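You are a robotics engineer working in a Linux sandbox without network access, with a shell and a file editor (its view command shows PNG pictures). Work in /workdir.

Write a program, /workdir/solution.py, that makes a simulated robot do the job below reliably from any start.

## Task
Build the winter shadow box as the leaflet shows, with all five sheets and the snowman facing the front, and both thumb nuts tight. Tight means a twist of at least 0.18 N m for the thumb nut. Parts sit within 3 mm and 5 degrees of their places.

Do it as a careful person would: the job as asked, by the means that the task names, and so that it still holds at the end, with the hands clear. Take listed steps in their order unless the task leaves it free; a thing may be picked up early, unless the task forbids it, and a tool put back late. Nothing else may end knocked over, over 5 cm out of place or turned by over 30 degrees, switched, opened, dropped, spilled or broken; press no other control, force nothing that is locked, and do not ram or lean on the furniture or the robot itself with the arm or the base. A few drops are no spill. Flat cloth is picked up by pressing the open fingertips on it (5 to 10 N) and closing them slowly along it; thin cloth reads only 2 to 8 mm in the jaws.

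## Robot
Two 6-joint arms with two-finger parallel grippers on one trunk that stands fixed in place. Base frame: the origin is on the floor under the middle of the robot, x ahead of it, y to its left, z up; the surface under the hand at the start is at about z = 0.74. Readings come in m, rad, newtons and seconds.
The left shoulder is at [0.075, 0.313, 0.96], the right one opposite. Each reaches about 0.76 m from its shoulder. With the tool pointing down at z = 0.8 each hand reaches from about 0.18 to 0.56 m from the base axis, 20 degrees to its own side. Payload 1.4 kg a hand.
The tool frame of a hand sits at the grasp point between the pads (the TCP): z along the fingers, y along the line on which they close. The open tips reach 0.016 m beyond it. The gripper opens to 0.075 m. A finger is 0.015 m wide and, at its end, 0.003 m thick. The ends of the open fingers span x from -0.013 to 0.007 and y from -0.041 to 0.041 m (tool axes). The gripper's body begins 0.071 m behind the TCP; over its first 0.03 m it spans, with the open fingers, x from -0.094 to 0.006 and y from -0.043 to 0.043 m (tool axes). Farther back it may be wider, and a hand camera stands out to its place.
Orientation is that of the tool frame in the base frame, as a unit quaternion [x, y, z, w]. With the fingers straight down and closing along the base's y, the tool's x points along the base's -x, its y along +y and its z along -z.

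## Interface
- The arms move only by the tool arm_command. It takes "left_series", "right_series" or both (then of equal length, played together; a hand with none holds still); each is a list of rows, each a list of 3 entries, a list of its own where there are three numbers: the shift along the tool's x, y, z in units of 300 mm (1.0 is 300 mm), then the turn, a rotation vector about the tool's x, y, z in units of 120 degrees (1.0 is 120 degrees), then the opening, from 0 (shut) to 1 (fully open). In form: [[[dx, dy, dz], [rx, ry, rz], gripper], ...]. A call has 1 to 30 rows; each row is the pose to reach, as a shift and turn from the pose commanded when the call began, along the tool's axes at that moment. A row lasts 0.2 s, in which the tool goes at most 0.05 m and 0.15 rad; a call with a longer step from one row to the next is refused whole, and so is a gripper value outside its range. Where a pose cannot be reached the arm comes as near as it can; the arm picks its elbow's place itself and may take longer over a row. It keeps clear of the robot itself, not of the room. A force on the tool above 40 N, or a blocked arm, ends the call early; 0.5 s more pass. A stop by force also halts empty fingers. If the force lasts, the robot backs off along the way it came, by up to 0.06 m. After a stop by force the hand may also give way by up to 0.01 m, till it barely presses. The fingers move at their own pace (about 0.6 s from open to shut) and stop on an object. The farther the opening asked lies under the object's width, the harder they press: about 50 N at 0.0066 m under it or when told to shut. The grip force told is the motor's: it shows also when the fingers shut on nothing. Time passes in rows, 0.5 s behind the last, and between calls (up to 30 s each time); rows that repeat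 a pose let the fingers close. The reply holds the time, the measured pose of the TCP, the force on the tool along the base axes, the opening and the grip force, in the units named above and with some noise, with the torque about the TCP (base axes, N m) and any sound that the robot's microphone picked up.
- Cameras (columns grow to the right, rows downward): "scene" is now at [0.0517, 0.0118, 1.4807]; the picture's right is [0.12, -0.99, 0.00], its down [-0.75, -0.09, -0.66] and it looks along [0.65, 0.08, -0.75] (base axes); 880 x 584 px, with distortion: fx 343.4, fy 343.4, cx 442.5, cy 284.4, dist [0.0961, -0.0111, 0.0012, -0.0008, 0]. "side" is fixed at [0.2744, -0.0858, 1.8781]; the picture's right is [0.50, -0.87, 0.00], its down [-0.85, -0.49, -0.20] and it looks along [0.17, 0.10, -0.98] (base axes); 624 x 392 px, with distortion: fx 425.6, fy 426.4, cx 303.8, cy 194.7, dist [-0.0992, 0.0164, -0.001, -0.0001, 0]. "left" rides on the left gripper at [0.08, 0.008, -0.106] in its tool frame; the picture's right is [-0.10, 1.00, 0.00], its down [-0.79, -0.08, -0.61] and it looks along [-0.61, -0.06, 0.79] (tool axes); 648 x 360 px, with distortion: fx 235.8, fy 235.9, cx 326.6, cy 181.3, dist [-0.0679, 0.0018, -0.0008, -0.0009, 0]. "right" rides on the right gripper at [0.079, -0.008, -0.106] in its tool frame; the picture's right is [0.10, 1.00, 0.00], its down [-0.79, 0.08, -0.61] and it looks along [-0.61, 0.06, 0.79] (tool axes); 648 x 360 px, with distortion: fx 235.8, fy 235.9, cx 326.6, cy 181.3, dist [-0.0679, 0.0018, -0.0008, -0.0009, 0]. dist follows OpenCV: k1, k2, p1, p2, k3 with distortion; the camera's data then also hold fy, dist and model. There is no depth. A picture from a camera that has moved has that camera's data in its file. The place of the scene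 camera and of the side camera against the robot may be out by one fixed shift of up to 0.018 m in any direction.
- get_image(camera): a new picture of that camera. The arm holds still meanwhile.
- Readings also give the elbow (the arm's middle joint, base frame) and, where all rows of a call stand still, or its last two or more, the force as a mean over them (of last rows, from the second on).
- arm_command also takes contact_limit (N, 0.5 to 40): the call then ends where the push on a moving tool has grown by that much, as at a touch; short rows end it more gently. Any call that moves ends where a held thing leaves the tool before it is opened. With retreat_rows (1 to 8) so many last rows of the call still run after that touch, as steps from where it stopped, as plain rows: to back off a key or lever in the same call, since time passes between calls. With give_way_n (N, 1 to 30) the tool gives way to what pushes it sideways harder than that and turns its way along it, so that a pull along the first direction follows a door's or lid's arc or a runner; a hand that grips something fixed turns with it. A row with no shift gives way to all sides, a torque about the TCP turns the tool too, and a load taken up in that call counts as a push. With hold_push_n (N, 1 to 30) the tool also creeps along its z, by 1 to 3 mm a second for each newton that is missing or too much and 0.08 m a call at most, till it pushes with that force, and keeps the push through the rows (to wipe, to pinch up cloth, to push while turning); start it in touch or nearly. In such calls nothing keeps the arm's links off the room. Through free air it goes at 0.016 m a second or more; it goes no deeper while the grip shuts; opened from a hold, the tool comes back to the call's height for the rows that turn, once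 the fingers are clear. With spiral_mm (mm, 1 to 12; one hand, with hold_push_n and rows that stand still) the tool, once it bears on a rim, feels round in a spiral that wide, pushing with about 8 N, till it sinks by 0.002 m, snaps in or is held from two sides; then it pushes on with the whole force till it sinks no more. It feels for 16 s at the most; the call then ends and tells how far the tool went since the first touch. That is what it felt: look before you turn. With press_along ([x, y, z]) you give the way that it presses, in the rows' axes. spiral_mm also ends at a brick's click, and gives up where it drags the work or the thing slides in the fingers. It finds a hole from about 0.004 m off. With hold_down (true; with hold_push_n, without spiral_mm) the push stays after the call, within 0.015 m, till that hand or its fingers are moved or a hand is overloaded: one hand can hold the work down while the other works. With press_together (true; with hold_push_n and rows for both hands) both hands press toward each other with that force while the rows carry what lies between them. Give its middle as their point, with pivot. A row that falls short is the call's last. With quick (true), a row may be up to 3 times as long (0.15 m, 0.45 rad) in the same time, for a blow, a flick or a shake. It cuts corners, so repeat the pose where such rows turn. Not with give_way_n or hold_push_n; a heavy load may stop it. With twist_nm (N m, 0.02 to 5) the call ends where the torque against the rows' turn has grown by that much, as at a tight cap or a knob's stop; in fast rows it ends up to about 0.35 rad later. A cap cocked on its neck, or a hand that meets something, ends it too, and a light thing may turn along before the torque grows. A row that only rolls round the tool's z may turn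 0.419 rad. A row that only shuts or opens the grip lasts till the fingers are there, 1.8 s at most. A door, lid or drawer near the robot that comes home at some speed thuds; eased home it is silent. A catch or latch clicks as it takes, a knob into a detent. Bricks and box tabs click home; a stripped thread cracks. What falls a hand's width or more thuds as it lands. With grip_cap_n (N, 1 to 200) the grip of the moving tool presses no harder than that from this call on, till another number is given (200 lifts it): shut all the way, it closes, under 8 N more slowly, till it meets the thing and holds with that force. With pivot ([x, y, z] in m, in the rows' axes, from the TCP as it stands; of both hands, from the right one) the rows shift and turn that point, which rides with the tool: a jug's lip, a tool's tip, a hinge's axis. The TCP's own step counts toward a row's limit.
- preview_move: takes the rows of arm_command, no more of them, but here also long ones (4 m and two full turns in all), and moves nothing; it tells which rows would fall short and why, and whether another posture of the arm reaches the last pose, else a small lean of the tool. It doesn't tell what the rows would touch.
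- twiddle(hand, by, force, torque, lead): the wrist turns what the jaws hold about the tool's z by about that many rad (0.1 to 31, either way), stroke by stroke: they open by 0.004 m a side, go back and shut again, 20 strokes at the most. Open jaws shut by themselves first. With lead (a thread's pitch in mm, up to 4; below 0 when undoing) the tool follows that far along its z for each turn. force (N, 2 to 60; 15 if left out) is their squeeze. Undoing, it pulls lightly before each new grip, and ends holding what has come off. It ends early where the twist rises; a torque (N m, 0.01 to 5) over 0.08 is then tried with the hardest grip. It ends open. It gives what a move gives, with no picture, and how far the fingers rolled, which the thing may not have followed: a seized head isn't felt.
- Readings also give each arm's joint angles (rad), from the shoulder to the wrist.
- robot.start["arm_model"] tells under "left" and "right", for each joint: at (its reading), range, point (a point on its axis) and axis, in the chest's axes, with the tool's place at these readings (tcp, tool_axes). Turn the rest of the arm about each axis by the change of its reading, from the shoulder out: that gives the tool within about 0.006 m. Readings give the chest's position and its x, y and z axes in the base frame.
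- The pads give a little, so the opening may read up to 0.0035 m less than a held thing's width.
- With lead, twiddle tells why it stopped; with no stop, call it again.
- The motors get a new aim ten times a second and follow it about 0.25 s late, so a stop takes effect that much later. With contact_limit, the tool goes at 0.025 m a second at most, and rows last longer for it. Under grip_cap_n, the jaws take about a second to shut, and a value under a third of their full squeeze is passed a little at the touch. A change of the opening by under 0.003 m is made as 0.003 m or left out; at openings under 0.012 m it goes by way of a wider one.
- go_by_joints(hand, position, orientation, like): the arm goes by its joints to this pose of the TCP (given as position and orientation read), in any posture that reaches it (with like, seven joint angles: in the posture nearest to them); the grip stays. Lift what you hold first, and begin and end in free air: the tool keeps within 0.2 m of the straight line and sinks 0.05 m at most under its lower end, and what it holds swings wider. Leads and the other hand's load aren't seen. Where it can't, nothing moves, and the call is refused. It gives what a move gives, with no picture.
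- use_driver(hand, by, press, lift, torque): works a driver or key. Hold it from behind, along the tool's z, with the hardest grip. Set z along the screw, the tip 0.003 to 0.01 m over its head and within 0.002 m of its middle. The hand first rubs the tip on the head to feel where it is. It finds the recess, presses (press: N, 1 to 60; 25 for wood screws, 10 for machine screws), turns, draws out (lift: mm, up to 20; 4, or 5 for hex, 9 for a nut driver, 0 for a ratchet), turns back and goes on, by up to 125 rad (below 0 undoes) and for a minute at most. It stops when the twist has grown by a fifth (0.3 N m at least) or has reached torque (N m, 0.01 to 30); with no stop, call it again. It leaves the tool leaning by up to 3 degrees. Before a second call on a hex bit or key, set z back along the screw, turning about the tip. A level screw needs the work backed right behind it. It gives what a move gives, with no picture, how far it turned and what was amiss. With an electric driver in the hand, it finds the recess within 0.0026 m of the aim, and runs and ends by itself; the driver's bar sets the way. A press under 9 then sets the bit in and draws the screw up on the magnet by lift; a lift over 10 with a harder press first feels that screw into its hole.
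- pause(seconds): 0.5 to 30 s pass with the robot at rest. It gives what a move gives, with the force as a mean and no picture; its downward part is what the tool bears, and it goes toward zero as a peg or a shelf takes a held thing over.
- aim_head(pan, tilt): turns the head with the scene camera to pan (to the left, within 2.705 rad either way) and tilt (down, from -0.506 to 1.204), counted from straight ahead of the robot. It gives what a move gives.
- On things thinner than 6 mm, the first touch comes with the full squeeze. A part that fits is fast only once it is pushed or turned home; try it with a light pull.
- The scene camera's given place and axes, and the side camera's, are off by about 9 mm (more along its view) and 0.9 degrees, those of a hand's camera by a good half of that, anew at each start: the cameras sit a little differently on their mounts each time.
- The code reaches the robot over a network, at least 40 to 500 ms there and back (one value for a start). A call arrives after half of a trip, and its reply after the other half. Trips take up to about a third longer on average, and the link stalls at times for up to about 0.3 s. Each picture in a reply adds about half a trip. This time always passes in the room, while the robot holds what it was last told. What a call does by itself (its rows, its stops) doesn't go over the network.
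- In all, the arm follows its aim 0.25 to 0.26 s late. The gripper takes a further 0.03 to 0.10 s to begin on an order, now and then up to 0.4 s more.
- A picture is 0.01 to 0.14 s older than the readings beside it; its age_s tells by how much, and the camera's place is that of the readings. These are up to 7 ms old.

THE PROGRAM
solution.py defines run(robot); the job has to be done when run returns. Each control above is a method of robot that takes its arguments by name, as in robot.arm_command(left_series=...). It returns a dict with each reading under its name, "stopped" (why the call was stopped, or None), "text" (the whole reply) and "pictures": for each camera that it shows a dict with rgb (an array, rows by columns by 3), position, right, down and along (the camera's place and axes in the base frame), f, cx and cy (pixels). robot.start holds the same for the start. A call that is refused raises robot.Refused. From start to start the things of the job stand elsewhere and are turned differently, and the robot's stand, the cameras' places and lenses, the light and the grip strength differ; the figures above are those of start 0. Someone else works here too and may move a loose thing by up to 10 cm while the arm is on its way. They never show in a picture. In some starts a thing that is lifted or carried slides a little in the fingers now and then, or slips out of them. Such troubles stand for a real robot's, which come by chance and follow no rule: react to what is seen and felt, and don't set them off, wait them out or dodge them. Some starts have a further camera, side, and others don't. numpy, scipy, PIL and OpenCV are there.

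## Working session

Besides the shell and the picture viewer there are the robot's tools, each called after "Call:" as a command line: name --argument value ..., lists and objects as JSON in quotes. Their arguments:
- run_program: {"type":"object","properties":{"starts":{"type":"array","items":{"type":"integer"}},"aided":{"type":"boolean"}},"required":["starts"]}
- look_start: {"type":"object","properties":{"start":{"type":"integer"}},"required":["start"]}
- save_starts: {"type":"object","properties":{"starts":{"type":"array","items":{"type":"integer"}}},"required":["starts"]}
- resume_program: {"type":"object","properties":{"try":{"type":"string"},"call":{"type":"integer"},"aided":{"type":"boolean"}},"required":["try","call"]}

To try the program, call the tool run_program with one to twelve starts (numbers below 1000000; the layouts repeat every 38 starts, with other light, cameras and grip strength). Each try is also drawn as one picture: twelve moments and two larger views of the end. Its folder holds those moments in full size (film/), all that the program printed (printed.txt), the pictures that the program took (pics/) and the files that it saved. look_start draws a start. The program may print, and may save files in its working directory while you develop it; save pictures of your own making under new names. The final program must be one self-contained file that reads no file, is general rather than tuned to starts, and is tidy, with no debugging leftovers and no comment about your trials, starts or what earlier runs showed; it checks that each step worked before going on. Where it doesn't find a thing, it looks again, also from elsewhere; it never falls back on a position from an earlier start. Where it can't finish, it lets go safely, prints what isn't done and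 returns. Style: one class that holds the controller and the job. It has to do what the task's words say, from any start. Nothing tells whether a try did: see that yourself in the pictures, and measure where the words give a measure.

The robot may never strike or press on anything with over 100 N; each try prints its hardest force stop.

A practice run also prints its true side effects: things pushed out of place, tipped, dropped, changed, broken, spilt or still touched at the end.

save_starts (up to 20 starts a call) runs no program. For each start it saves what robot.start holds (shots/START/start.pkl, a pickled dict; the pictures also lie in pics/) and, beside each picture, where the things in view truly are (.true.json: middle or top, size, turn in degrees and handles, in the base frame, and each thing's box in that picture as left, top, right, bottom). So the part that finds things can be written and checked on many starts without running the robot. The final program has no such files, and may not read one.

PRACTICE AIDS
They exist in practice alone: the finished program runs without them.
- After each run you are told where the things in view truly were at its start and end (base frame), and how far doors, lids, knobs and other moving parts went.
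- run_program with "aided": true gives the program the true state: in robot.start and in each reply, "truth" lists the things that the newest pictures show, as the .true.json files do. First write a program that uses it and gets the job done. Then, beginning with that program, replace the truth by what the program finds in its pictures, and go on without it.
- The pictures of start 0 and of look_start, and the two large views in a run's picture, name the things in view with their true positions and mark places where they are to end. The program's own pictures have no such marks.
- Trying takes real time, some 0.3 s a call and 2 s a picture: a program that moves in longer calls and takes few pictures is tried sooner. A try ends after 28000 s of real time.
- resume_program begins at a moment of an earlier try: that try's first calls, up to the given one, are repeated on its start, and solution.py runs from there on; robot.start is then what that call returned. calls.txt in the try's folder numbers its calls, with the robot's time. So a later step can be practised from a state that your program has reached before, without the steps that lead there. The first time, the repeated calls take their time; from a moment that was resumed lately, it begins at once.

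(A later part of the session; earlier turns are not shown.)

Call:
run_program --starts '[236,237,238,239,240,241,242,243,244,245,246,247]' --aided true

```text
start 236: the program ran to its end; ended at 1259 s after 591 calls; force stops 0; side effects: none; picture: runs/061_start236/film.png
truly, at the start (base frame, m): night sky sheet middle [0.482, 0.273, 0.799], turned -90.0 degrees; village sheet middle [0.617, 0.273, 0.799], turned -90.0 degrees; fir wood sheet middle [0.437, 0.273, 0.799], turned -90.0 degrees; snowdrift sheet middle [0.572, 0.273, 0.799], turned -90.0 degrees; front arch sheet middle [0.527, 0.273, 0.799], turned -90.0 degrees; shadow box roof middle [0.574, -0.254, 0.764], turned 8.0 degrees; wooden snowman figure middle [0.432, -0.242, 0.778], turned -19.0 degrees; wooden fir figure middle [0.402, 0.053, 0.779], turned 51.0 degrees; thumb nut middle [0.456, -0.088, 0.755], turned -138.0 degrees; thumb nut middle [0.437, -0.162, 0.755], turned 90.0 degrees
truly, at the end (base frame, m): night sky sheet middle [0.57, 0.037, 0.811], turned -90.0 degrees; village sheet middle [0.55, 0.037, 0.811], turned -90.0 degrees; fir wood sheet middle [0.53, 0.037, 0.811], turned -90.0 degrees; snowdrift sheet middle [0.51, 0.037, 0.811], turned -90.0 degrees; front arch sheet middle [0.49, 0.037, 0.811], turned -90.0 degrees; shadow box roof middle [0.529, 0.037, 0.877], turned -90.0 degrees; wooden snowman figure middle [0.456, 0.078, 0.79], turned -90.0 degrees; wooden fir figure middle [0.455, -0.007, 0.791], turned 118.0 degrees; thumb nut middle [0.53, 0.116, 0.877], turned -118.0 degrees; thumb nut middle [0.53, -0.041, 0.877], turned 74.0 degrees
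The shadow box is built and both nuts are tight.
=== end call 591 clock 1259.3 cpu 76

start 237: the program ran to its end; ended at 1341 s after 650 calls; force stops 0; side effects: none; picture: runs/061_start237/film.png
truly, at the start (base frame, m): night sky sheet middle [0.482, 0.173, 0.799], turned -90.0 degrees; village sheet middle [0.617, 0.173, 0.799], turned -90.0 degrees; fir wood sheet middle [0.437, 0.173, 0.799], turned -90.0 degrees; snowdrift sheet middle [0.572, 0.173, 0.799], turned -90.0 degrees; front arch sheet middle [0.527, 0.173, 0.799], turned -90.0 degrees; shadow box roof middle [0.585, -0.29, 0.764], turned -90.0 degrees; wooden snowman figure middle [0.412, -0.202, 0.778], turned 11.0 degrees; wooden fir figure middle [0.321, -0.315, 0.753], turned 114.0 degrees; thumb nut middle [0.472, -0.202, 0.755], turned 90.0 degrees; thumb nut middle [0.436, -0.283, 0.755], turned 10.0 degrees; shadow box frame middle [0.513, -0.062, 0.815], turned -90.0 degrees; shadow box board middle [0.527, -0.062, 0.751], turned -90.0 degrees
truly, at the end (base frame, m): night sky sheet middle [0.57, -0.064, 0.811], turned -91.0 degrees; village sheet middle [0.55, -0.065, 0.811], turned -91.0 degrees; fir wood sheet middle [0.53, -0.063, 0.811], turned -91.0 degrees; snowdrift sheet middle [0.51, -0.063, 0.811], turned -91.0 degrees; front arch sheet middle [0.49, -0.063, 0.811], turned -91.0 degrees; shadow box roof middle [0.531, -0.064, 0.877], turned -91.0 degrees; wooden snowman figure middle [0.457, -0.023, 0.79], turned -90.0 degrees; wooden fir figure middle [0.455, -0.108, 0.791], turned 28.0 degrees; thumb nut middle [0.529, -0.142, 0.877], turned 132.0 degrees; thumb nut middle [0.531, 0.015, 0.877], turned 63.0 degrees
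The shadow box is built and both nuts are tight.
=== end call 650 clock 1340.8 cpu 78

start 238: the program ran to its end; ended at 868 s after 396 calls; force stops 0; side effects: none; picture: runs/061_start238/film.png
truly, at the start (base frame, m): night sky sheet middle [0.482, 0.323, 0.799], turned -90.0 degrees; village sheet middle [0.617, 0.323, 0.799], turned -90.0 degrees; fir wood sheet middle [0.437, 0.323, 0.799], turned -90.0 degrees; snowdrift sheet middle [0.572, 0.323, 0.799], turned -90.0 degrees; front arch sheet middle [0.527, 0.323, 0.799], turned -90.0 degrees; shadow box roof middle [0.584, -0.233, 0.764], turned 138.0 degrees; wooden snowman figure middle [0.413, -0.192, 0.778], turned 121.0 degrees; wooden fir figure middle [0.424, -0.332, 0.752], turned 8.0 degrees; thumb nut middle [0.48, -0.083, 0.755], turned -99.0 degrees; thumb nut middle [0.441, -0.142, 0.755], turned -154.0 degrees
truly, at the end (base frame, m): night sky sheet middle [0.57, 0.088, 0.811], turned -90.0 degrees; village sheet middle [0.549, 0.088, 0.811], turned -90.0 degrees; fir wood sheet middle [0.529, 0.088, 0.811], turned -90.0 degrees; snowdrift sheet middle [0.51, 0.088, 0.811], turned -90.0 degrees; front arch sheet middle [0.585, 0.324, 0.765], turned -90.0 degrees; shadow box roof middle [0.583, -0.233, 0.764], turned 138.0 degrees; wooden snowman figure middle [0.455, 0.128, 0.79], turned -92.0 degrees; wooden fir figure middle [0.455, 0.042, 0.791], turned -114.0 degrees; thumb nut middle [0.479, -0.083, 0.755], turned -99.0 degrees; thumb nut middle [0.44, -0.143, 0.755], turned -154.0 degrees
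DBG stop stopped in row 10 (left hand): the held thing left the tool; the commanded pose is now the measured o
Starting over: the front arch has slipped out of the fingers
Starting over: the front arch sheet stands neither in the rails nor in its slot
Starting over: the front arch sheet stands neither in the rails nor in its slot
Starting over: the front arch sheet stands neither in the rails nor in its slot
Starting over: the front arch sheet stands neither in the rails nor in its slot
Starting over: the front arch sheet stands neither in the rails nor in its slot
build failed: giving up the step: fit sheet front arch
Not done: front arch, roof, first nut, second nut
=== end call 396 clock 867.4 cpu 81

start 239: the program ran to its end; ended at 1181 s after 586 calls; force stops 0; side effects: none; picture: runs/061_start239/film.png
truly, at the start (base frame, m): night sky sheet middle [0.532, 0.223, 0.799], turned -90.0 degrees; village sheet middle [0.667, 0.223, 0.799], turned -90.0 degrees; fir wood sheet middle [0.487, 0.223, 0.799], turned -90.0 degrees; snowdrift sheet middle [0.622, 0.223, 0.799], turned -90.0 degrees; front arch sheet middle [0.577, 0.223, 0.799], turned -90.0 degrees; shadow box roof middle [0.635, -0.24, 0.764], turned -90.0 degrees; wooden snowman figure middle [0.495, -0.36, 0.778], turned 171.0 degrees; wooden fir figure middle [0.535, -0.289, 0.779], turned 96.0 degrees; thumb nut middle [0.522, -0.152, 0.755], turned 90.0 degrees; thumb nut middle [0.472, -0.228, 0.755], turned -11.0 degrees
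truly, at the end (base frame, m): night sky sheet middle [0.613, -0.012, 0.811], turned -90.0 degrees; village sheet middle [0.594, -0.012, 0.811], turned -90.0 degrees; fir wood sheet middle [0.574, -0.012, 0.811], turned -90.0 degrees; snowdrift sheet middle [0.554, -0.012, 0.811], turned -90.0 degrees; front arch sheet middle [0.534, -0.013, 0.811], turned -90.0 degrees; shadow box roof middle [0.574, -0.011, 0.877], turned -90.0 degrees; wooden snowman figure middle [0.499, 0.027, 0.79], turned -89.0 degrees; wooden fir figure middle [0.499, -0.058, 0.791], turned 172.0 degrees; thumb nut middle [0.574, -0.091, 0.877], turned 136.0 degrees; thumb nut middle [0.573, 0.066, 0.877], turned -46.0 degrees
The shadow box is built and both nuts are tight.
=== end call 586 clock 1180.8 cpu 62

start 240: the program ran to its end; ended at 1404 s after 673 calls; force stops 0; side effects: none; picture: runs/061_start240/film.png
truly, at the start (base frame, m): night sky sheet middle [0.482, 0.223, 0.799], turned -90.0 degrees; village sheet middle [0.617, 0.223, 0.799], turned -90.0 degrees; fir wood sheet middle [0.437, 0.223, 0.799], turned -90.0 degrees; snowdrift sheet middle [0.572, 0.223, 0.799], turned -90.0 degrees; front arch sheet middle [0.527, 0.223, 0.799], turned -90.0 degrees; shadow box roof middle [0.585, -0.24, 0.764], turned -90.0 degrees; wooden snowman figure middle [0.383, -0.172, 0.769], turned -12.0 degrees; wooden fir figure middle [0.348, -0.32, 0.752], turned 39.0 degrees; thumb nut middle [0.472, -0.152, 0.755], turned 90.0 degrees; thumb nut middle [0.437, -0.212, 0.755], turned 90.0 degrees; shadow box frame middle [0.513, -0.012, 0.815], turned -90.0 degrees; shadow box board middle [0.527, -0.012, 0.751], turned -90.0 degrees
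truly, at the end (base frame, m): night sky sheet middle [0.571, -0.014, 0.811], turned -90.0 degrees; village sheet middle [0.551, -0.014, 0.811], turned -90.0 degrees; fir wood sheet middle [0.531, -0.013, 0.811], turned -90.0 degrees; snowdrift sheet middle [0.511, -0.012, 0.811], turned -91.0 degrees; front arch sheet middle [0.491, -0.013, 0.811], turned -90.0 degrees; shadow box roof middle [0.531, -0.014, 0.877], turned -90.0 degrees; wooden snowman figure middle [0.457, 0.028, 0.79], turned -89.0 degrees; wooden fir figure middle [0.456, -0.058, 0.791], turned 12.0 degrees; thumb nut middle [0.531, -0.091, 0.877], turned 141.0 degrees; thumb nut middle [0.532, 0.066, 0.877], turned 58.0 degrees
The shadow box is built and both nuts are tight.
=== end call 673 clock 1403.7 cpu 74

start 241: the program ran to its end; ended at 1296 s after 613 calls; force stops 0; side effects: none; picture: runs/061_start241/film.png
truly, at the start (base frame, m): night sky sheet middle [0.482, 0.173, 0.799], turned -90.0 degrees; village sheet middle [0.617, 0.173, 0.799], turned -90.0 degrees; fir wood sheet middle [0.437, 0.173, 0.799], turned -90.0 degrees; snowdrift sheet middle [0.572, 0.173, 0.799], turned -90.0 degrees; front arch sheet middle [0.527, 0.173, 0.799], turned -90.0 degrees; shadow box roof middle [0.585, -0.29, 0.764], turned -90.0 degrees; wooden snowman figure middle [0.412, -0.348, 0.778], turned 49.0 degrees; wooden fir figure middle [0.409, -0.421, 0.779], turned 58.0 degrees; thumb nut middle [0.472, -0.202, 0.755], turned 90.0 degrees; thumb nut middle [0.43, -0.239, 0.755], turned -82.0 degrees
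truly, at the end (base frame, m): night sky sheet middle [0.573, -0.064, 0.811], turned -91.0 degrees; village sheet middle [0.553, -0.065, 0.811], turned -91.0 degrees; fir wood sheet middle [0.533, -0.064, 0.811], turned -91.0 degrees; snowdrift sheet middle [0.513, -0.063, 0.811], turned -91.0 degrees; front arch sheet middle [0.493, -0.063, 0.811], turned -91.0 degrees; shadow box roof middle [0.534, -0.064, 0.877], turned -91.0 degrees; wooden snowman figure middle [0.459, -0.023, 0.79], turned -91.0 degrees; wooden fir figure middle [0.458, -0.109, 0.791], turned 158.0 degrees; thumb nut middle [0.534, 0.014, 0.877], turned -64.0 degrees; thumb nut middle [0.532, -0.143, 0.877], turned -133.0 degrees
The shadow box is built and both nuts are tight.
=== end call 613 clock 1296.3 cpu 73

start 242: the program ran to its end; ended at 1209 s after 600 calls; force stops 0; side effects: none; picture: runs/061_start242/film.png
truly, at the start (base frame, m): night sky sheet middle [0.532, 0.173, 0.799], turned -90.0 degrees; village sheet middle [0.667, 0.173, 0.799], turned -90.0 degrees; fir wood sheet middle [0.487, 0.173, 0.799], turned -90.0 degrees; snowdrift sheet middle [0.622, 0.173, 0.799], turned -90.0 degrees; front arch sheet middle [0.577, 0.173, 0.799], turned -90.0 degrees; shadow box roof middle [0.644, -0.325, 0.764], turned 80.0 degrees; wooden snowman figure middle [0.455, -0.356, 0.778], turned -136.0 degrees; wooden fir figure middle [0.47, -0.189, 0.779], turned -41.0 degrees; thumb nut middle [0.533, -0.214, 0.755], turned 44.0 degrees; thumb nut middle [0.479, -0.274, 0.755], turned 44.0 degrees
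truly, at the end (base frame, m): night sky sheet middle [0.619, -0.064, 0.811], turned -90.0 degrees; village sheet middle [0.599, -0.064, 0.811], turned -90.0 degrees; fir wood sheet middle [0.579, -0.064, 0.811], turned -90.0 degrees; snowdrift sheet middle [0.559, -0.063, 0.811], turned -90.0 degrees; front arch sheet middle [0.539, -0.064, 0.811], turned -90.0 degrees; shadow box roof middle [0.58, -0.063, 0.877], turned 90.0 degrees; wooden snowman figure middle [0.505, -0.024, 0.79], turned -90.0 degrees; wooden fir figure middle [0.505, -0.108, 0.791], turned 107.0 degrees; thumb nut middle [0.579, -0.142, 0.877], turned 42.0 degrees; thumb nut middle [0.58, 0.015, 0.877], turned 18.0 degrees
The shadow box is built and both nuts are tight.
=== end call 600 clock 1208.6 cpu 64

start 243: the program ran to its end; ended at 1494 s after 675 calls; force stops 0; side effects: none; picture: runs/061_start243/film.png
truly, at the start (base frame, m): night sky sheet middle [0.532, 0.173, 0.799], turned -90.0 degrees; village sheet middle [0.667, 0.173, 0.799], turned -90.0 degrees; fir wood sheet middle [0.487, 0.173, 0.799], turned -90.0 degrees; snowdrift sheet middle [0.622, 0.173, 0.799], turned -90.0 degrees; front arch sheet middle [0.577, 0.173, 0.799], turned -90.0 degrees; shadow box roof middle [0.656, -0.375, 0.764], turned 69.0 degrees; wooden snowman figure middle [0.392, -0.251, 0.752], turned 88.0 degrees; wooden fir figure middle [0.457, -0.187, 0.779], turned 171.0 degrees; thumb nut middle [0.522, -0.202, 0.755], turned 90.0 degrees; thumb nut middle [0.507, -0.269, 0.755], turned -159.0 degrees
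truly, at the end (base frame, m): night sky sheet middle [0.621, -0.061, 0.811], turned -90.0 degrees; village sheet middle [0.601, -0.061, 0.811], turned -90.0 degrees; fir wood sheet middle [0.581, -0.061, 0.811], turned -90.0 degrees; snowdrift sheet middle [0.561, -0.061, 0.811], turned -90.0 degrees; front arch sheet middle [0.541, -0.062, 0.811], turned -90.0 degrees; shadow box roof middle [0.581, -0.061, 0.877], turned 90.0 degrees; wooden snowman figure middle [0.506, -0.022, 0.79], turned -90.0 degrees; wooden fir figure middle [0.506, -0.106, 0.791], turned -97.0 degrees; thumb nut middle [0.581, 0.017, 0.877], turned 24.0 degrees; thumb nut middle [0.581, -0.14, 0.877], turned -164.0 degrees
The shadow box is built and both nuts are tight.
=== end call 675 clock 1493.6 cpu 70

start 244: the program ran to its end; ended at 1666 s after 745 calls; force stops 0; side effects: none; picture: runs/061_start244/film.png
truly, at the start (base frame, m): night sky sheet middle [0.532, 0.223, 0.799], turned -90.0 degrees; village sheet middle [0.667, 0.223, 0.799], turned -90.0 degrees; fir wood sheet middle [0.487, 0.223, 0.799], turned -90.0 degrees; snowdrift sheet middle [0.622, 0.223, 0.799], turned -90.0 degrees; front arch sheet middle [0.577, 0.223, 0.799], turned -90.0 degrees; shadow box roof middle [0.635, -0.24, 0.764], turned -90.0 degrees; wooden snowman figure middle [0.396, -0.341, 0.752], turned -94.0 degrees; wooden fir figure middle [0.501, -0.277, 0.779], turned 57.0 degrees; thumb nut middle [0.54, -0.132, 0.755], turned 81.0 degrees; thumb nut middle [0.487, -0.212, 0.755], turned 90.0 degrees
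truly, at the end (base frame, m): night sky sheet middle [0.619, -0.015, 0.811], turned -90.0 degrees; village sheet middle [0.599, -0.015, 0.811], turned -90.0 degrees; fir wood sheet middle [0.58, -0.015, 0.811], turned -90.0 degrees; snowdrift sheet middle [0.559, -0.014, 0.811], turned -90.0 degrees; front arch sheet middle [0.54, -0.015, 0.811], turned -90.0 degrees; shadow box roof middle [0.579, -0.015, 0.877], turned -90.0 degrees; wooden snowman figure middle [0.505, 0.025, 0.79], turned -90.0 degrees; wooden fir figure middle [0.505, -0.06, 0.791], turned 162.0 degrees; thumb nut middle [0.58, 0.063, 0.877], turned 155.0 degrees; thumb nut middle [0.579, -0.094, 0.877], turned 62.0 degrees
The shadow box is built and both nuts are tight.
=== end call 745 clock 1665.3 cpu 101

start 245: the program ran to its end; ended at 1299 s after 607 calls; force stops 0; side effects: none; picture: runs/061_start245/film.png
truly, at the start (base frame, m): night sky sheet middle [0.482, 0.173, 0.799], turned -90.0 degrees; village sheet middle [0.617, 0.173, 0.799], turned -90.0 degrees; fir wood sheet middle [0.437, 0.173, 0.799], turned -90.0 degrees; snowdrift sheet middle [0.572, 0.173, 0.799], turned -90.0 degrees; front arch sheet middle [0.527, 0.173, 0.799], turned -90.0 degrees; shadow box roof middle [0.585, -0.29, 0.764], turned -90.0 degrees; wooden snowman figure middle [0.34, -0.33, 0.752], turned 114.0 degrees; wooden fir figure middle [0.419, -0.202, 0.779], turned -86.0 degrees; thumb nut middle [0.472, -0.202, 0.755], turned 90.0 degrees; thumb nut middle [0.437, -0.262, 0.755], turned 90.0 degrees
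truly, at the end (base frame, m): night sky sheet middle [0.566, -0.065, 0.811], turned -90.0 degrees; village sheet middle [0.546, -0.065, 0.811], turned -90.0 degrees; fir wood sheet middle [0.526, -0.065, 0.811], turned -90.0 degrees; snowdrift sheet middle [0.506, -0.065, 0.811], turned -90.0 degrees; front arch sheet middle [0.487, -0.066, 0.811], turned -90.0 degrees; shadow box roof middle [0.527, -0.065, 0.877], turned -90.0 degrees; wooden snowman figure middle [0.452, -0.026, 0.79], turned -91.0 degrees; wooden fir figure middle [0.452, -0.11, 0.791], turned 34.0 degrees; thumb nut middle [0.527, -0.144, 0.877], turned 136.0 degrees; thumb nut middle [0.527, 0.013, 0.877], turned 64.0 degrees
The shadow box is built and both nuts are tight.
=== end call 607 clock 1298.9 cpu 64

start 246: the program ran to its end; ended at 1301 s after 658 calls; force stops 0; side effects: none; picture: runs/061_start246/film.png
truly, at the start (base frame, m): night sky sheet middle [0.532, 0.273, 0.799], turned -90.0 degrees; village sheet middle [0.667, 0.273, 0.799], turned -90.0 degrees; fir wood sheet middle [0.487, 0.273, 0.799], turned -90.0 degrees; snowdrift sheet middle [0.622, 0.273, 0.799], turned -90.0 degrees; front arch sheet middle [0.577, 0.273, 0.799], turned -90.0 degrees; shadow box roof middle [0.635, -0.19, 0.764], turned -90.0 degrees; wooden snowman figure middle [0.399, -0.294, 0.752], turned -81.0 degrees; wooden fir figure middle [0.47, -0.086, 0.779], turned 1.0 degrees; thumb nut middle [0.522, -0.102, 0.755], turned 90.0 degrees; thumb nut middle [0.503, -0.147, 0.755], turned -139.0 degrees
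truly, at the end (base frame, m): night sky sheet middle [0.62, 0.039, 0.811], turned -90.0 degrees; village sheet middle [0.6, 0.038, 0.811], turned -90.0 degrees; fir wood sheet middle [0.581, 0.038, 0.811], turned -90.0 degrees; snowdrift sheet middle [0.561, 0.038, 0.811], turned -90.0 degrees; front arch sheet middle [0.54, 0.038, 0.811], turned -90.0 degrees; shadow box roof middle [0.581, 0.038, 0.877], turned -90.0 degrees; wooden snowman figure middle [0.506, 0.079, 0.79], turned -90.0 degrees; wooden fir figure middle [0.506, -0.006, 0.791], turned -12.0 degrees; thumb nut middle [0.58, -0.04, 0.877], turned -115.0 degrees; thumb nut middle [0.581, 0.117, 0.877], turned -125.0 degrees
The shadow box is built and both nuts are tight.
=== end call 658 clock 1301.0 cpu 69

start 247: the program ran to its end; ended at 1885 s after 876 calls; force stops 0; side effects: none; picture: runs/061_start247/film.png
truly, at the start (base frame, m): night sky sheet middle [0.482, 0.273, 0.799], turned -90.0 degrees; village sheet middle [0.617, 0.273, 0.799], turned -90.0 degrees; fir wood sheet middle [0.437, 0.273, 0.799], turned -90.0 degrees; snowdrift sheet middle [0.572, 0.273, 0.799], turned -90.0 degrees; front arch sheet middle [0.527, 0.273, 0.799], turned -90.0 degrees; shadow box roof middle [0.585, -0.19, 0.764], turned -90.0 degrees; wooden snowman figure middle [0.54, -0.314, 0.778], turned 72.0 degrees; wooden fir figure middle [0.47, -0.259, 0.779], turned -111.0 degrees; thumb nut middle [0.472, -0.102, 0.755], turned 90.0 degrees; thumb nut middle [0.437, -0.162, 0.755], turned 90.0 degrees
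truly, at the end (base frame, m): night sky sheet middle [0.573, 0.04, 0.811], turned -90.0 degrees; village sheet middle [0.553, 0.04, 0.811], turned -90.0 degrees; fir wood sheet middle [0.533, 0.039, 0.811], turned -90.0 degrees; snowdrift sheet middle [0.513, 0.039, 0.811], turned -90.0 degrees; front arch sheet middle [0.493, 0.039, 0.811], turned -90.0 degrees; shadow box roof middle [0.533, 0.039, 0.877], turned -89.0 degrees; wooden snowman figure middle [0.459, 0.079, 0.79], turned -89.0 degrees; wooden fir figure middle [0.459, -0.005, 0.791], turned -35.0 degrees; thumb nut middle [0.533, 0.118, 0.877], turned -152.0 degrees; thumb nut middle [0.534, -0.039, 0.877], turned 52.0 degrees
Starting over: the first nut does not go into its place
The shadow box is built and both nuts are tight.
=== end call 876 clock 1884.7 cpu 104
```

```bash
cd /workdir && ./lg 061_start238 | awk '/=== snowdrift/,/Starting over/' | cut -c1-200; ./lg 061_start247 | awk '/=== roof/,/=== first nut/' | grep -v "sight\|stroke True" | cut -c1-150 | head -40
```

```text
=== snowdrift call 253 clock 522.2 cpu 42
sits front arch [ 34. 235. -12.] TRUE [ 1. -1.  0.] yaw -180 vs -0.0 tilt 0 vs 0
plan front arch 0.64 left 0.022 [-20.   0.  21.] yaw -90 pitch 25 yaw -90 pitch 25
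[256 p64] refit front arch 1.0 66 [-0.1 -0.9 -0.4] TRUE [ 0.9 -0.1  0.4] yaw -180 vs -0.0 tilt 0 vs 0
approach [ 0.6 -0.4  1.3]
[258 p65] refit front arch 0.87 68 [ 0.9 -0.2  0.5] TRUE [-0.2 -0.4 -0.5] yaw -180 vs -0.1 tilt 0 vs 0
approach [-0.3  0.  -0.2]
at grasp [-0.1  0.3 -0.1  1.5  1.1  1. ]
gripped 0.0031 [ 0.1  0.4  0.2 -0.7  1.3 -4.1]
stop stopped in row 10 (left hand): the held thing left the tool; the commanded pose is now the measured one []
Starting over: the front arch has slipped out of the fingers
=== roof call 311 clock 639.9 cpu 48
refit first nut 0.93 61 [ 1.7  1.2 -1.2] TRUE [-0.5 -1.   0.6] yaw 1 vs 4.8 tilt 0 vs 0
plan first nut 1.09 left 0.044 [ 20.   78.3 131. ] yaw -165 pitch 0 yaw -29 pitch -0
[319 p77] refit first nut 0.95 60 [-2.4 -0.9 -1.1] TRUE [2.5 0.3 0.6] yaw 1 vs 4.8 tilt 0 vs 0
approach [-1.   1.8 -3.5]
[321 p78] refit first nut 0.93 60 [ 0.2  0.2 -0.8] TRUE [ 1.8 -0.   0.3] yaw 1 vs 4.8 tilt 0 vs 0
approach [-0.1  1.3 -1.9]
at grasp [-0.3  1.2 -1.9 -8.2  0.4 -0.3]
gripped 0.0238 [ 0.2  1.  -1.8 -7.   3.5 -0. ]
[324 p79] held first nut resting 0.88 32 [-0.9 -0.4 -0.   1.  -2.1 -0.1] TRUE [ 0.7 -0.7 -0.1] yaw 0 vs 4.8 tilt 0 vs 0
held first nut  0.56 32 [  0.    0.    0.6  -1.3 -22.    0. ] TRUE [-1.  -0.3 -8. ] yaw 137 vs 140.3 tilt 1 vs 2
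hover [ 0.3  0.1  7.5  0.5 -6.1  1.7]
lowered [ 1.2  0.3  5.6  1.4 -1.9 -3.8]
held first nut resting 0.58 33 [ 0.1  0.1 -0.   0.5 -5.   0.1] TRUE [-2.8  0.5 -4.5] yaw 136 vs 139.8 tilt 1 vs 0
rested 5.499999999999886 [ 0.7 -0.3  1.5]
held first nut  0.62 32 [0.  0.1 0.2 0.1 9.8 0.1] TRUE [-2.1  1.  -6.6] yaw 136 vs 139.8 tilt 1 vs 1
hover [-0.2  0.4 15.2  6.6  0.8  2.9]
lowered [ 0.2  0.4 13.6 -2.4  4.9 -1. ]
held first nut  0.53 32 [ 0.1  0.1  0.4  1.2 84.9  0.1] TRUE [-2.2  0.2 -6.6] yaw 136 vs 139.9 tilt 1 vs 5
hover [ 0.5  0.2 15.5  0.2 -2.7  0.3]
lowered [ 1.1  0.4 13.3 -0.3  0.1  0.1]
held first nut  0.64 33 [ 0.   0.1  0.4  2.  71.   0. ] TRUE [-2.7  0.8 -6.1] yaw 136 vs 140.0 tilt 1 vs 4
hover [ 0.6  0.2 14.8  0.2 -0.8  0.8]
lowered [ 0.8  0.1 13.4 -1.6  4.9  0.6]
held first nut  0.62 32 [ 0.1  0.1  0.6  0.4 99.4  0.1] TRUE [-1.8  0.6 -6.8] yaw 136 vs 139.9 tilt 1 vs 6
hover [ 1.3  1.1 15.6 -0.3 -4.5 -4.6]
lowered [ -1.1  -1.8  10.4 -10.4   6.6   1.3]
held first nut  0.53 32 [ 0.2  0.3  1.5  0.6 89.6  0.3] TRUE [-2.4 -0.  -8. ] yaw 136 vs 139.7 tilt 1 vs 5
hover [ 0.   0.2 16.2 -3.   3.5 -2.8]
lowered [ 0.3  0.6 14.1 -1.8  6.2  0. ]
held first nut  0.52 33 [  0.    0.1   1.2  -0.2 -45.3   0.2] TRUE [-3.4  0.9 -7.5] yaw 136 vs 139.9 tilt 1 vs 3
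hover [-0.3  0.3 15.8 -4.1  4.6  0.4]
lowered [-0.4  0.8 13.8 -1.1  6.8 -6.2]
held first nut  0.44 32 [  0.1   0.2   1.4   0.3 -13.3   0.2] TRUE [-3.2  0.2 -7.6] yaw 136 vs 139.8 tilt 1 vs 1
hover [-0.1 -0.  15.3  1.8  0.9 -0.5]
lowered [ 0.3 -0.2 10.2  0.5 -1.4  0.6]
held first nut  0.48 33 [ 0.1  0.2  1.2 -0.3 -5.2  0.2] TRUE [-2.3  0.4 -7.3] yaw 136 vs 139.8 tilt 0 vs 1
hover [ 0.4  0.  16.6  6.4 -6.8  3.6]
lowered [-0.2 -0.2 14.3 -3.5 10.9  1.2]
held first nut  0.62 32 [ 0.1  0.2  1.2 -0.6 -2.   0.2] TRUE [-2.6  0.8 -7.5] yaw 136 vs 140.2 tilt 0 vs 0
```

View /workdir/runs/061_start238/film.png

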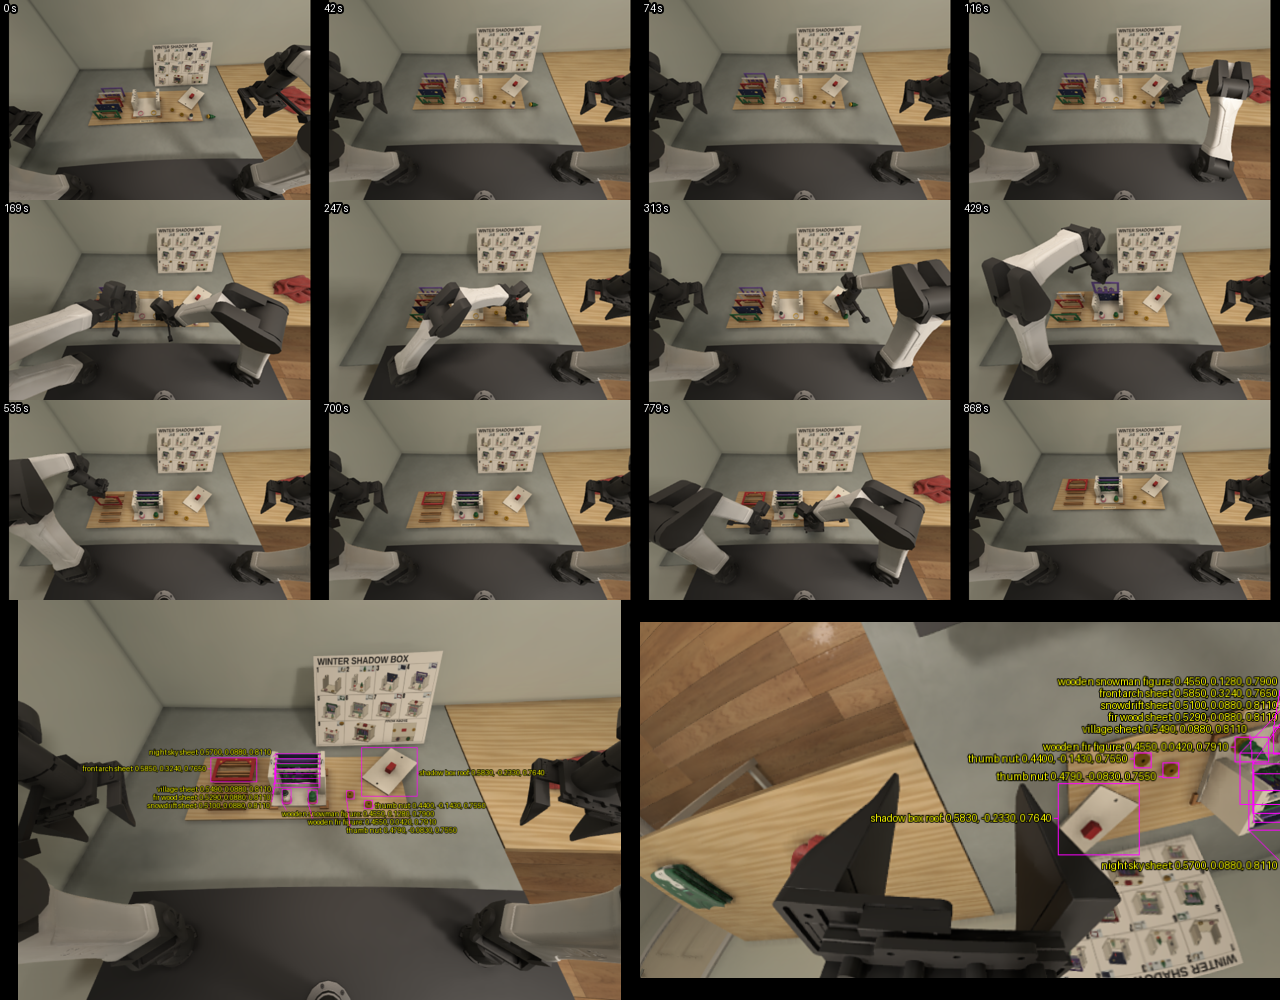

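```bash
cd /workdir && cat > t92.py <<'EOF'
import re,glob,numpy as np,collections
cnt=collections.Counter()
for d in sorted(glob.glob('runs/04[036]_start*')+glob.glob('runs/05[29]_start*')+glob.glob('runs/06[1-9]_start*')+glob.glob('runs/03[0-9]_start*')):
    try: L=open(d+'/log.txt').read().split('\n')
    except: continue
    if not any('=== prepared' in l for l in L): continue
    out=[]; seen=False
    for l in L:
        if 'DBG plan' in l: seen=False; name=re.search(r'plan ([a-z ]+) \d',l).group(1)
        if 'DBG gripped' in l: cnt[name]+=1
        m=re.search(r'DBG held ([a-z ]+?) +(resting )?([\d.]+) (\d+) \[([^\]]*)\] TRUE \[([^\]]*)\]',l)
        if m and not m.group(2) and not seen:
            ch=np.array(m.group(5).split(),float); tr=np.array(m.group(6).split(),float)
            if np.abs(ch[:3]).max()>4.5 or np.abs(tr).max()>5.5 or abs(ch[4])>120: out.append(f"{m.group(1)} m{m.group(3)} x{ch[0]:.0f} z{ch[2]:.0f} r{ch[4]/17.45:.0f} T{tr.round().astype(int)}"); seen=True
        if 'slipped out' in l and 'Starting' in l: out.append('OUT '+l.split('the ')[1][:11])
    if out: print(d[5:],'; '.join(out)[:230])
print(cnt)
EOF
python3 t92.py
```

```text
038_start39 snowdrift m0.7 x-2 z6 r3 T[ 5 -2 -5]
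038_start41 night sky m0.65 x2 z5 r1 T[ 3  0 -5]; front arch m0.65 x-4 z2 r8 T[ 4 -7 -1]
038_start53 fir m0.7 x-0 z3 r-9 T[  1   9 -12]
038_start58 fir m0.8 x0 z1 r-8 T[-2  0 -2]; front arch m0.62 x-1 z-0 r8 T[ 5 -6  1]
040_start58 snowman m0.8 x0 z-3 r-9 T[-1  0  0]; fir m0.7 x-0 z0 r6 T[-6  0  0]; village m0.86 x2 z-5 r-0 T[ 1  0 -2]
040_start75 OUT first nut h
040_start82 night sky m0.86 x-5 z2 r0 T[ 0  0 -1]
040_start92 night sky m0.91 x-6 z2 r0 T[ 1  0 -1]
043_start100 OUT first nut h
043_start104 OUT first nut h
043_start107 night sky m0.82 x-5 z3 r0 T[ 0  0 -2]
043_start113 night sky m0.9 x-5 z2 r0 T[ 0 -1 -2]; second nut m0.81 x-0 z-1 r9 T[-7 -4  2]
043_start86 fir m0.72 x-0 z3 r1 T[ 6 -1  2]
043_start92 night sky m0.75 x-7 z-0 r-1 T[1 0 1]; fir wood m0.81 x-6 z3 r0 T[ 0  0 -1]
043_start95 snowman m0.76 x0 z0 r-1 T[2 6 0]
043_start97 snowman m0.74 x-0 z0 r-8 T[-1 -2 -1]
046_start203 fir wood m0.77 x0 z-0 r6 T[  1 -13  12]; fir wood m0.65 x1 z-2 r5 T[ -1 -34  -9]; fir wood m0.69 x-3 z-0 r1 T[ -1 -39   0]; fir wood m0.7 x3 z-0 r-2 T[  0 -29   0]; fir wood m0.66 x-2 z0 r1 T[ -1 -39   1]
046_start204 fir m0.63 x0 z-0 r1 T[-3  7  1]
046_start205 snowman m0.79 x-0 z-2 r-7 T[ 0  3 -2]
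046_start206 night sky m0.87 x-7 z4 r-0 T[ 0  0 -2]; fir wood m0.89 x-5 z3 r1 T[ 0 -2  0]
052_start212 night sky m0.9 x-5 z2 r-0 T[ 1  0 -2]
052_start214 night sky m0.92 x-7 z3 r0 T[ 1 -1 -2]
052_start216 front arch m0.78 x-0 z5 r1 T[ 0  0 -4]
052_start219 OUT snowman has; OUT front arch 
052_start221 night sky m0.77 x-7 z3 r0 T[ 2 -1 -3]
052_start223 OUT front arch 
059_start224 snowman m0.84 x0 z0 r-0 T[-2  0 -6]
059_start226 snowman m0.7 x-5 z-0 r-0 T[1 3 0]; OUT second nut 
059_start227 snowman m0.76 x2 z-5 r-6 T[ 0  0 -3]
059_start228 first nut m0.85 x0 z1 r12 T[ 2  0 -1]
059_start229 snowman m1.0 x-0 z-0 r14 T[3 1 0]
059_start233 night sky m0.9 x-6 z3 r1 T[ 1  0 -2]; village m0.95 x-5 z1 r0 T[ 0 -1 -1]
061_start238 OUT front arch 
061_start240 night sky m0.89 x-5 z2 r-0 T[ 2 -1 -2]
061_start244 night sky m0.9 x-5 z3 r-0 T[ 0  0 -2]; fir wood m0.79 x-3 z1 r17 T[-1  0  1]
061_start246 fir m0.72 x2 z-5 r6 T[ 1 -5  4]
061_start247 first nut m0.56 x0 z1 r-1 T[-1  0 -8]
Counter({'snowman': 174, 'fir': 135, 'first nut': 95, 'fir wood': 85, 'village': 82, 'front arch': 81, 'night sky': 80, 'snowdrift': 79, 'second nut': 79, 'roof': 77})
```

```bash
cd /workdir && cp -r src /tmp/src_bak8 && cat > /tmp/p3.py <<'EOF'
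from ed import sub
sub('src/g_find.py','''        if part.sheet and fit.match < 0.8:
            fit = max(fit, best([(x * MM, 0, 0) for x in (-36, -18, 18, 36)]), key=merit)
''','''        if part.sheet and fit.match < 0.8:
            fit = max(fit, best([(x * MM, 0, 0) for x in (-36, -18, 18, 36)]), key=merit)
        if part is NUT and fit.match < 0.8 and not resting:
            fit = max(fit, best([(x * MM, 0, z * MM) for x in (-3, 0, 3) for z in (-4, -8)]), key=merit)
''')
EOF
PYTHONPATH=. python3 /tmp/p3.py; ./lg 061_start247 | awk '/=== roof/,/=== first nut/' | grep -o "\[[0-9]* p[0-9]*\]" | head -12 | tr '\n' ' '; cat t83.py; cat > t93.py <<'EOF'
from lib import *
for k in (80,81,82,83,84):
    b,v=from_pic('061_start247',k); b.sight_box(v); v.pose=b.tool(v.camera)@b.eye(v.camera); print(k,end=' '); b.refit_held('first nut',v)
EOF
python3 t93.py | grep -o "held.*"; python3 t74.py 061_start247 "[(79,'first nut',0.03),(80,'first nut',0.03),(81,'first nut',0.03),(82,'first nut',0.03)]"
```

```text
[313 p76] [319 p77] [321 p78] [324 p79] [328 p80] [331 p81] [334 p82] [342 p83] [347 p84] [356 p85] [366 p86] [374 p87] import pickle,sys,re
run=sys.argv[1]; V=pickle.load(open(f'runs/{run}/rec.pkl','rb'))[0]
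calls=dict((int(k),c) for c,k in re.findall(r'\[(\d+) p(\d+)\]',open(f'runs/{run}/log.txt').read()))
for k in eval(sys.argv[3]):
    if k<len(V): print(k,calls.get(k),V[k][0],[(t['centre'],round(t['yaw']),t['tilt']) for t in V[k][3] if sys.argv[2] in t['name']])
held first nut  0.95 38 [ 0.2  0.1 -8.8  3.1 21.1  0.3] TRUE [-1.  -0.4  1.4] yaw 137 vs 140.3 tilt 1 vs 1
held first nut  0.84 37 [-0.   0.2 -8.7  3.  32.7 -0. ] TRUE [-1.5 -0.5  2.1] yaw 136 vs 139.8 tilt 1 vs 2
held first nut  0.92 38 [-0.5  0.1 -8.1  1.4 21.7 -0.4] TRUE [-1.6  0.8  1.7] yaw 136 vs 139.8 tilt 1 vs 1
held first nut  0.89 38 [-0.2  0.1 -8.3  0.8 60.7 -0.3] TRUE [-2.   0.   2.2] yaw 136 vs 139.9 tilt 1 vs 3
held first nut  0.87 39 [-0.2  0.1 -8.7  2.7 -1.4  0. ] TRUE [-2.9  1.   3.1] yaw 136 vs 140.0 tilt 1 vs 0
DBG sight left 0.0 1.0 30 [ 0.4  0.3 -0.  -0.5 -5.1 -2.2]Traceback (most recent call last):
  File "/workdir/t74.py", line 10, in <module>
    im=draw(v,moved(T,part.outline(apply(inv(T),v.pose[:3,3])))[:,:3],s)
  File "/workdir/lib.py", line 8, in draw
    if im is None: im=cv2.resize(v.rgb,None,fx=s,fy=s,interpolation=cv2.INTER_CUBIC)
                      ~~~~~~~~~~^^^^^^^^^^^^^^^^^^^^^^^^^^^^^^^^^^^^^^^^^^^^^^^^^^^^
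cv2.error: OpenCV(4.12.0) /io/opencv/modules/core/src/alloc.cpp:73: error: (-4:Insufficient memory) Failed to allocate 37642683191040 bytes in function 'OutOfMemoryError'
```

```bash
cd /workdir && cat > /tmp/p4.py <<'EOF'
from ed import sub
sub('src/g_find.py','''    def grounded(self, part, T, eye):
        """T moved along the line of sight to the nearest height at which the part can rest."""
        lift = part.lying[1] if part.lying and lies(T) else 0.0
        heights = np.array([0, BOARD_TOP, FLOOR_TOP, WALL_TOP, ROOF_TOP, THREAD_TOP])
        drop = min(self.table + lift + heights - T[2, 3], key=abs)
''','''    def grounded(self, part, T, eye, heights=(0.0, BOARD_TOP, FLOOR_TOP, WALL_TOP, ROOF_TOP, THREAD_TOP)):
        """T moved along the line of sight to the nearest height at which the part can rest."""
        lift = part.lying[1] if part.lying and lies(T) else 0.0
        drop = min(self.table + lift + np.array(heights) - T[2, 3], key=abs)
''')
sub('src/i_handle.py','''        T = self.grounded(PARTS[name], view.error @ self.where(name), apply(view.error, view.pose[:3, 3]))
        self.put(name, inv(view.error) @ T, hand)
''','''        level = rest.goal[2, 3]
        T = self.grounded(PARTS[name], view.error @ self.where(name), apply(view.error, view.pose[:3, 3]), [level])
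        T[2, 3] = self.table + level
        self.put(name, inv(view.error) @ T, hand)
''')
EOF
PYTHONPATH=. python3 /tmp/p4.py
cat > drop.py <<'EOF'
def arm_drop(b, name, rows):
    """opens the jaws so many rows after the sheet has been gripped"""
    left=[rows]; drive=b.drive
    def patched(paths, forces=None, **o):
        hand=next(iter(paths)); path=paths[hand]
        if b.held(hand)==name and left[0] is not None:
            if left[0]>=len(path): left[0]-=len(path)
            else:
                k=left[0]; left[0]=None; del b.drive
                cm=b.commands(hand,path); last=b.arms[hand].sent; P=[]
                for q in cm[:k+3]:
                    G=forward(hand,np.clip(q,Q_LOW,Q_HIGH)); P+=between(last,G,0.047,0.14); last=G
                P=P[:30]; arm=b.arms[hand]
                rows=[[list(s[:3]/0.3),list(s[3:]/(120*DEG)),0.0 if i<len(P)-3 else 0.16] for i,s in enumerate(untwist(inv(arm.sent)@T) for T in P)]
                b.note(b.robot.arm_command(**{hand+'_series':rows})); arm.sent=P[-1]
                print('DROP',name,'at',(inv(b.box)@b.where(name))[:3,3]*1000)
                b.grip(hand,0.0)
        return drive(paths,forces,**o)
    b.drive=patched
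EOF
cat > b4.py <<'EOF'
exec(open('/dev/null').read())
EOF
cat drop.py > b4.py; cat >> b4.py <<'EOF'
def body(b):
    rng=np.random.default_rng(int(abs(b.reading['left_position'][0]*1e4+b.reading['right_position'][1]*1e5)))
    b.insist(b.prepare); b.insist(b.bring_box_near)
    names=list(SLOTS); k=rng.choice([0,1,2,3,4,4])
    for name in names[:k]: b.complete(name)
    name=names[k]; arm_drop(b,name,int(rng.integers(7,36)))
    try: b.fit_sheet(name)
    except Trouble as t: print('TROUBLE',t)
    b.mark('dropped'); point=b.where(name)[:3,3].copy(); point[2]=b.table+0.05
    b.put(name,pose((2,2,0)))
    b.park('left'); b.park('right'); b.overview()
    for yaw,el in ((-10,55),(-75,50),(-35,75)):
        b.sight_box(b.look_at('left',point,yaw*DEG,el*DEG,0.3,PARTS))
    print('Not done',name,[(t['centre'],round(t['yaw']),t['tilt']) for t in b.robot.truth if name in t['name']])
EOF
python3 mk.py b4.py
```

```text
(no output)
```

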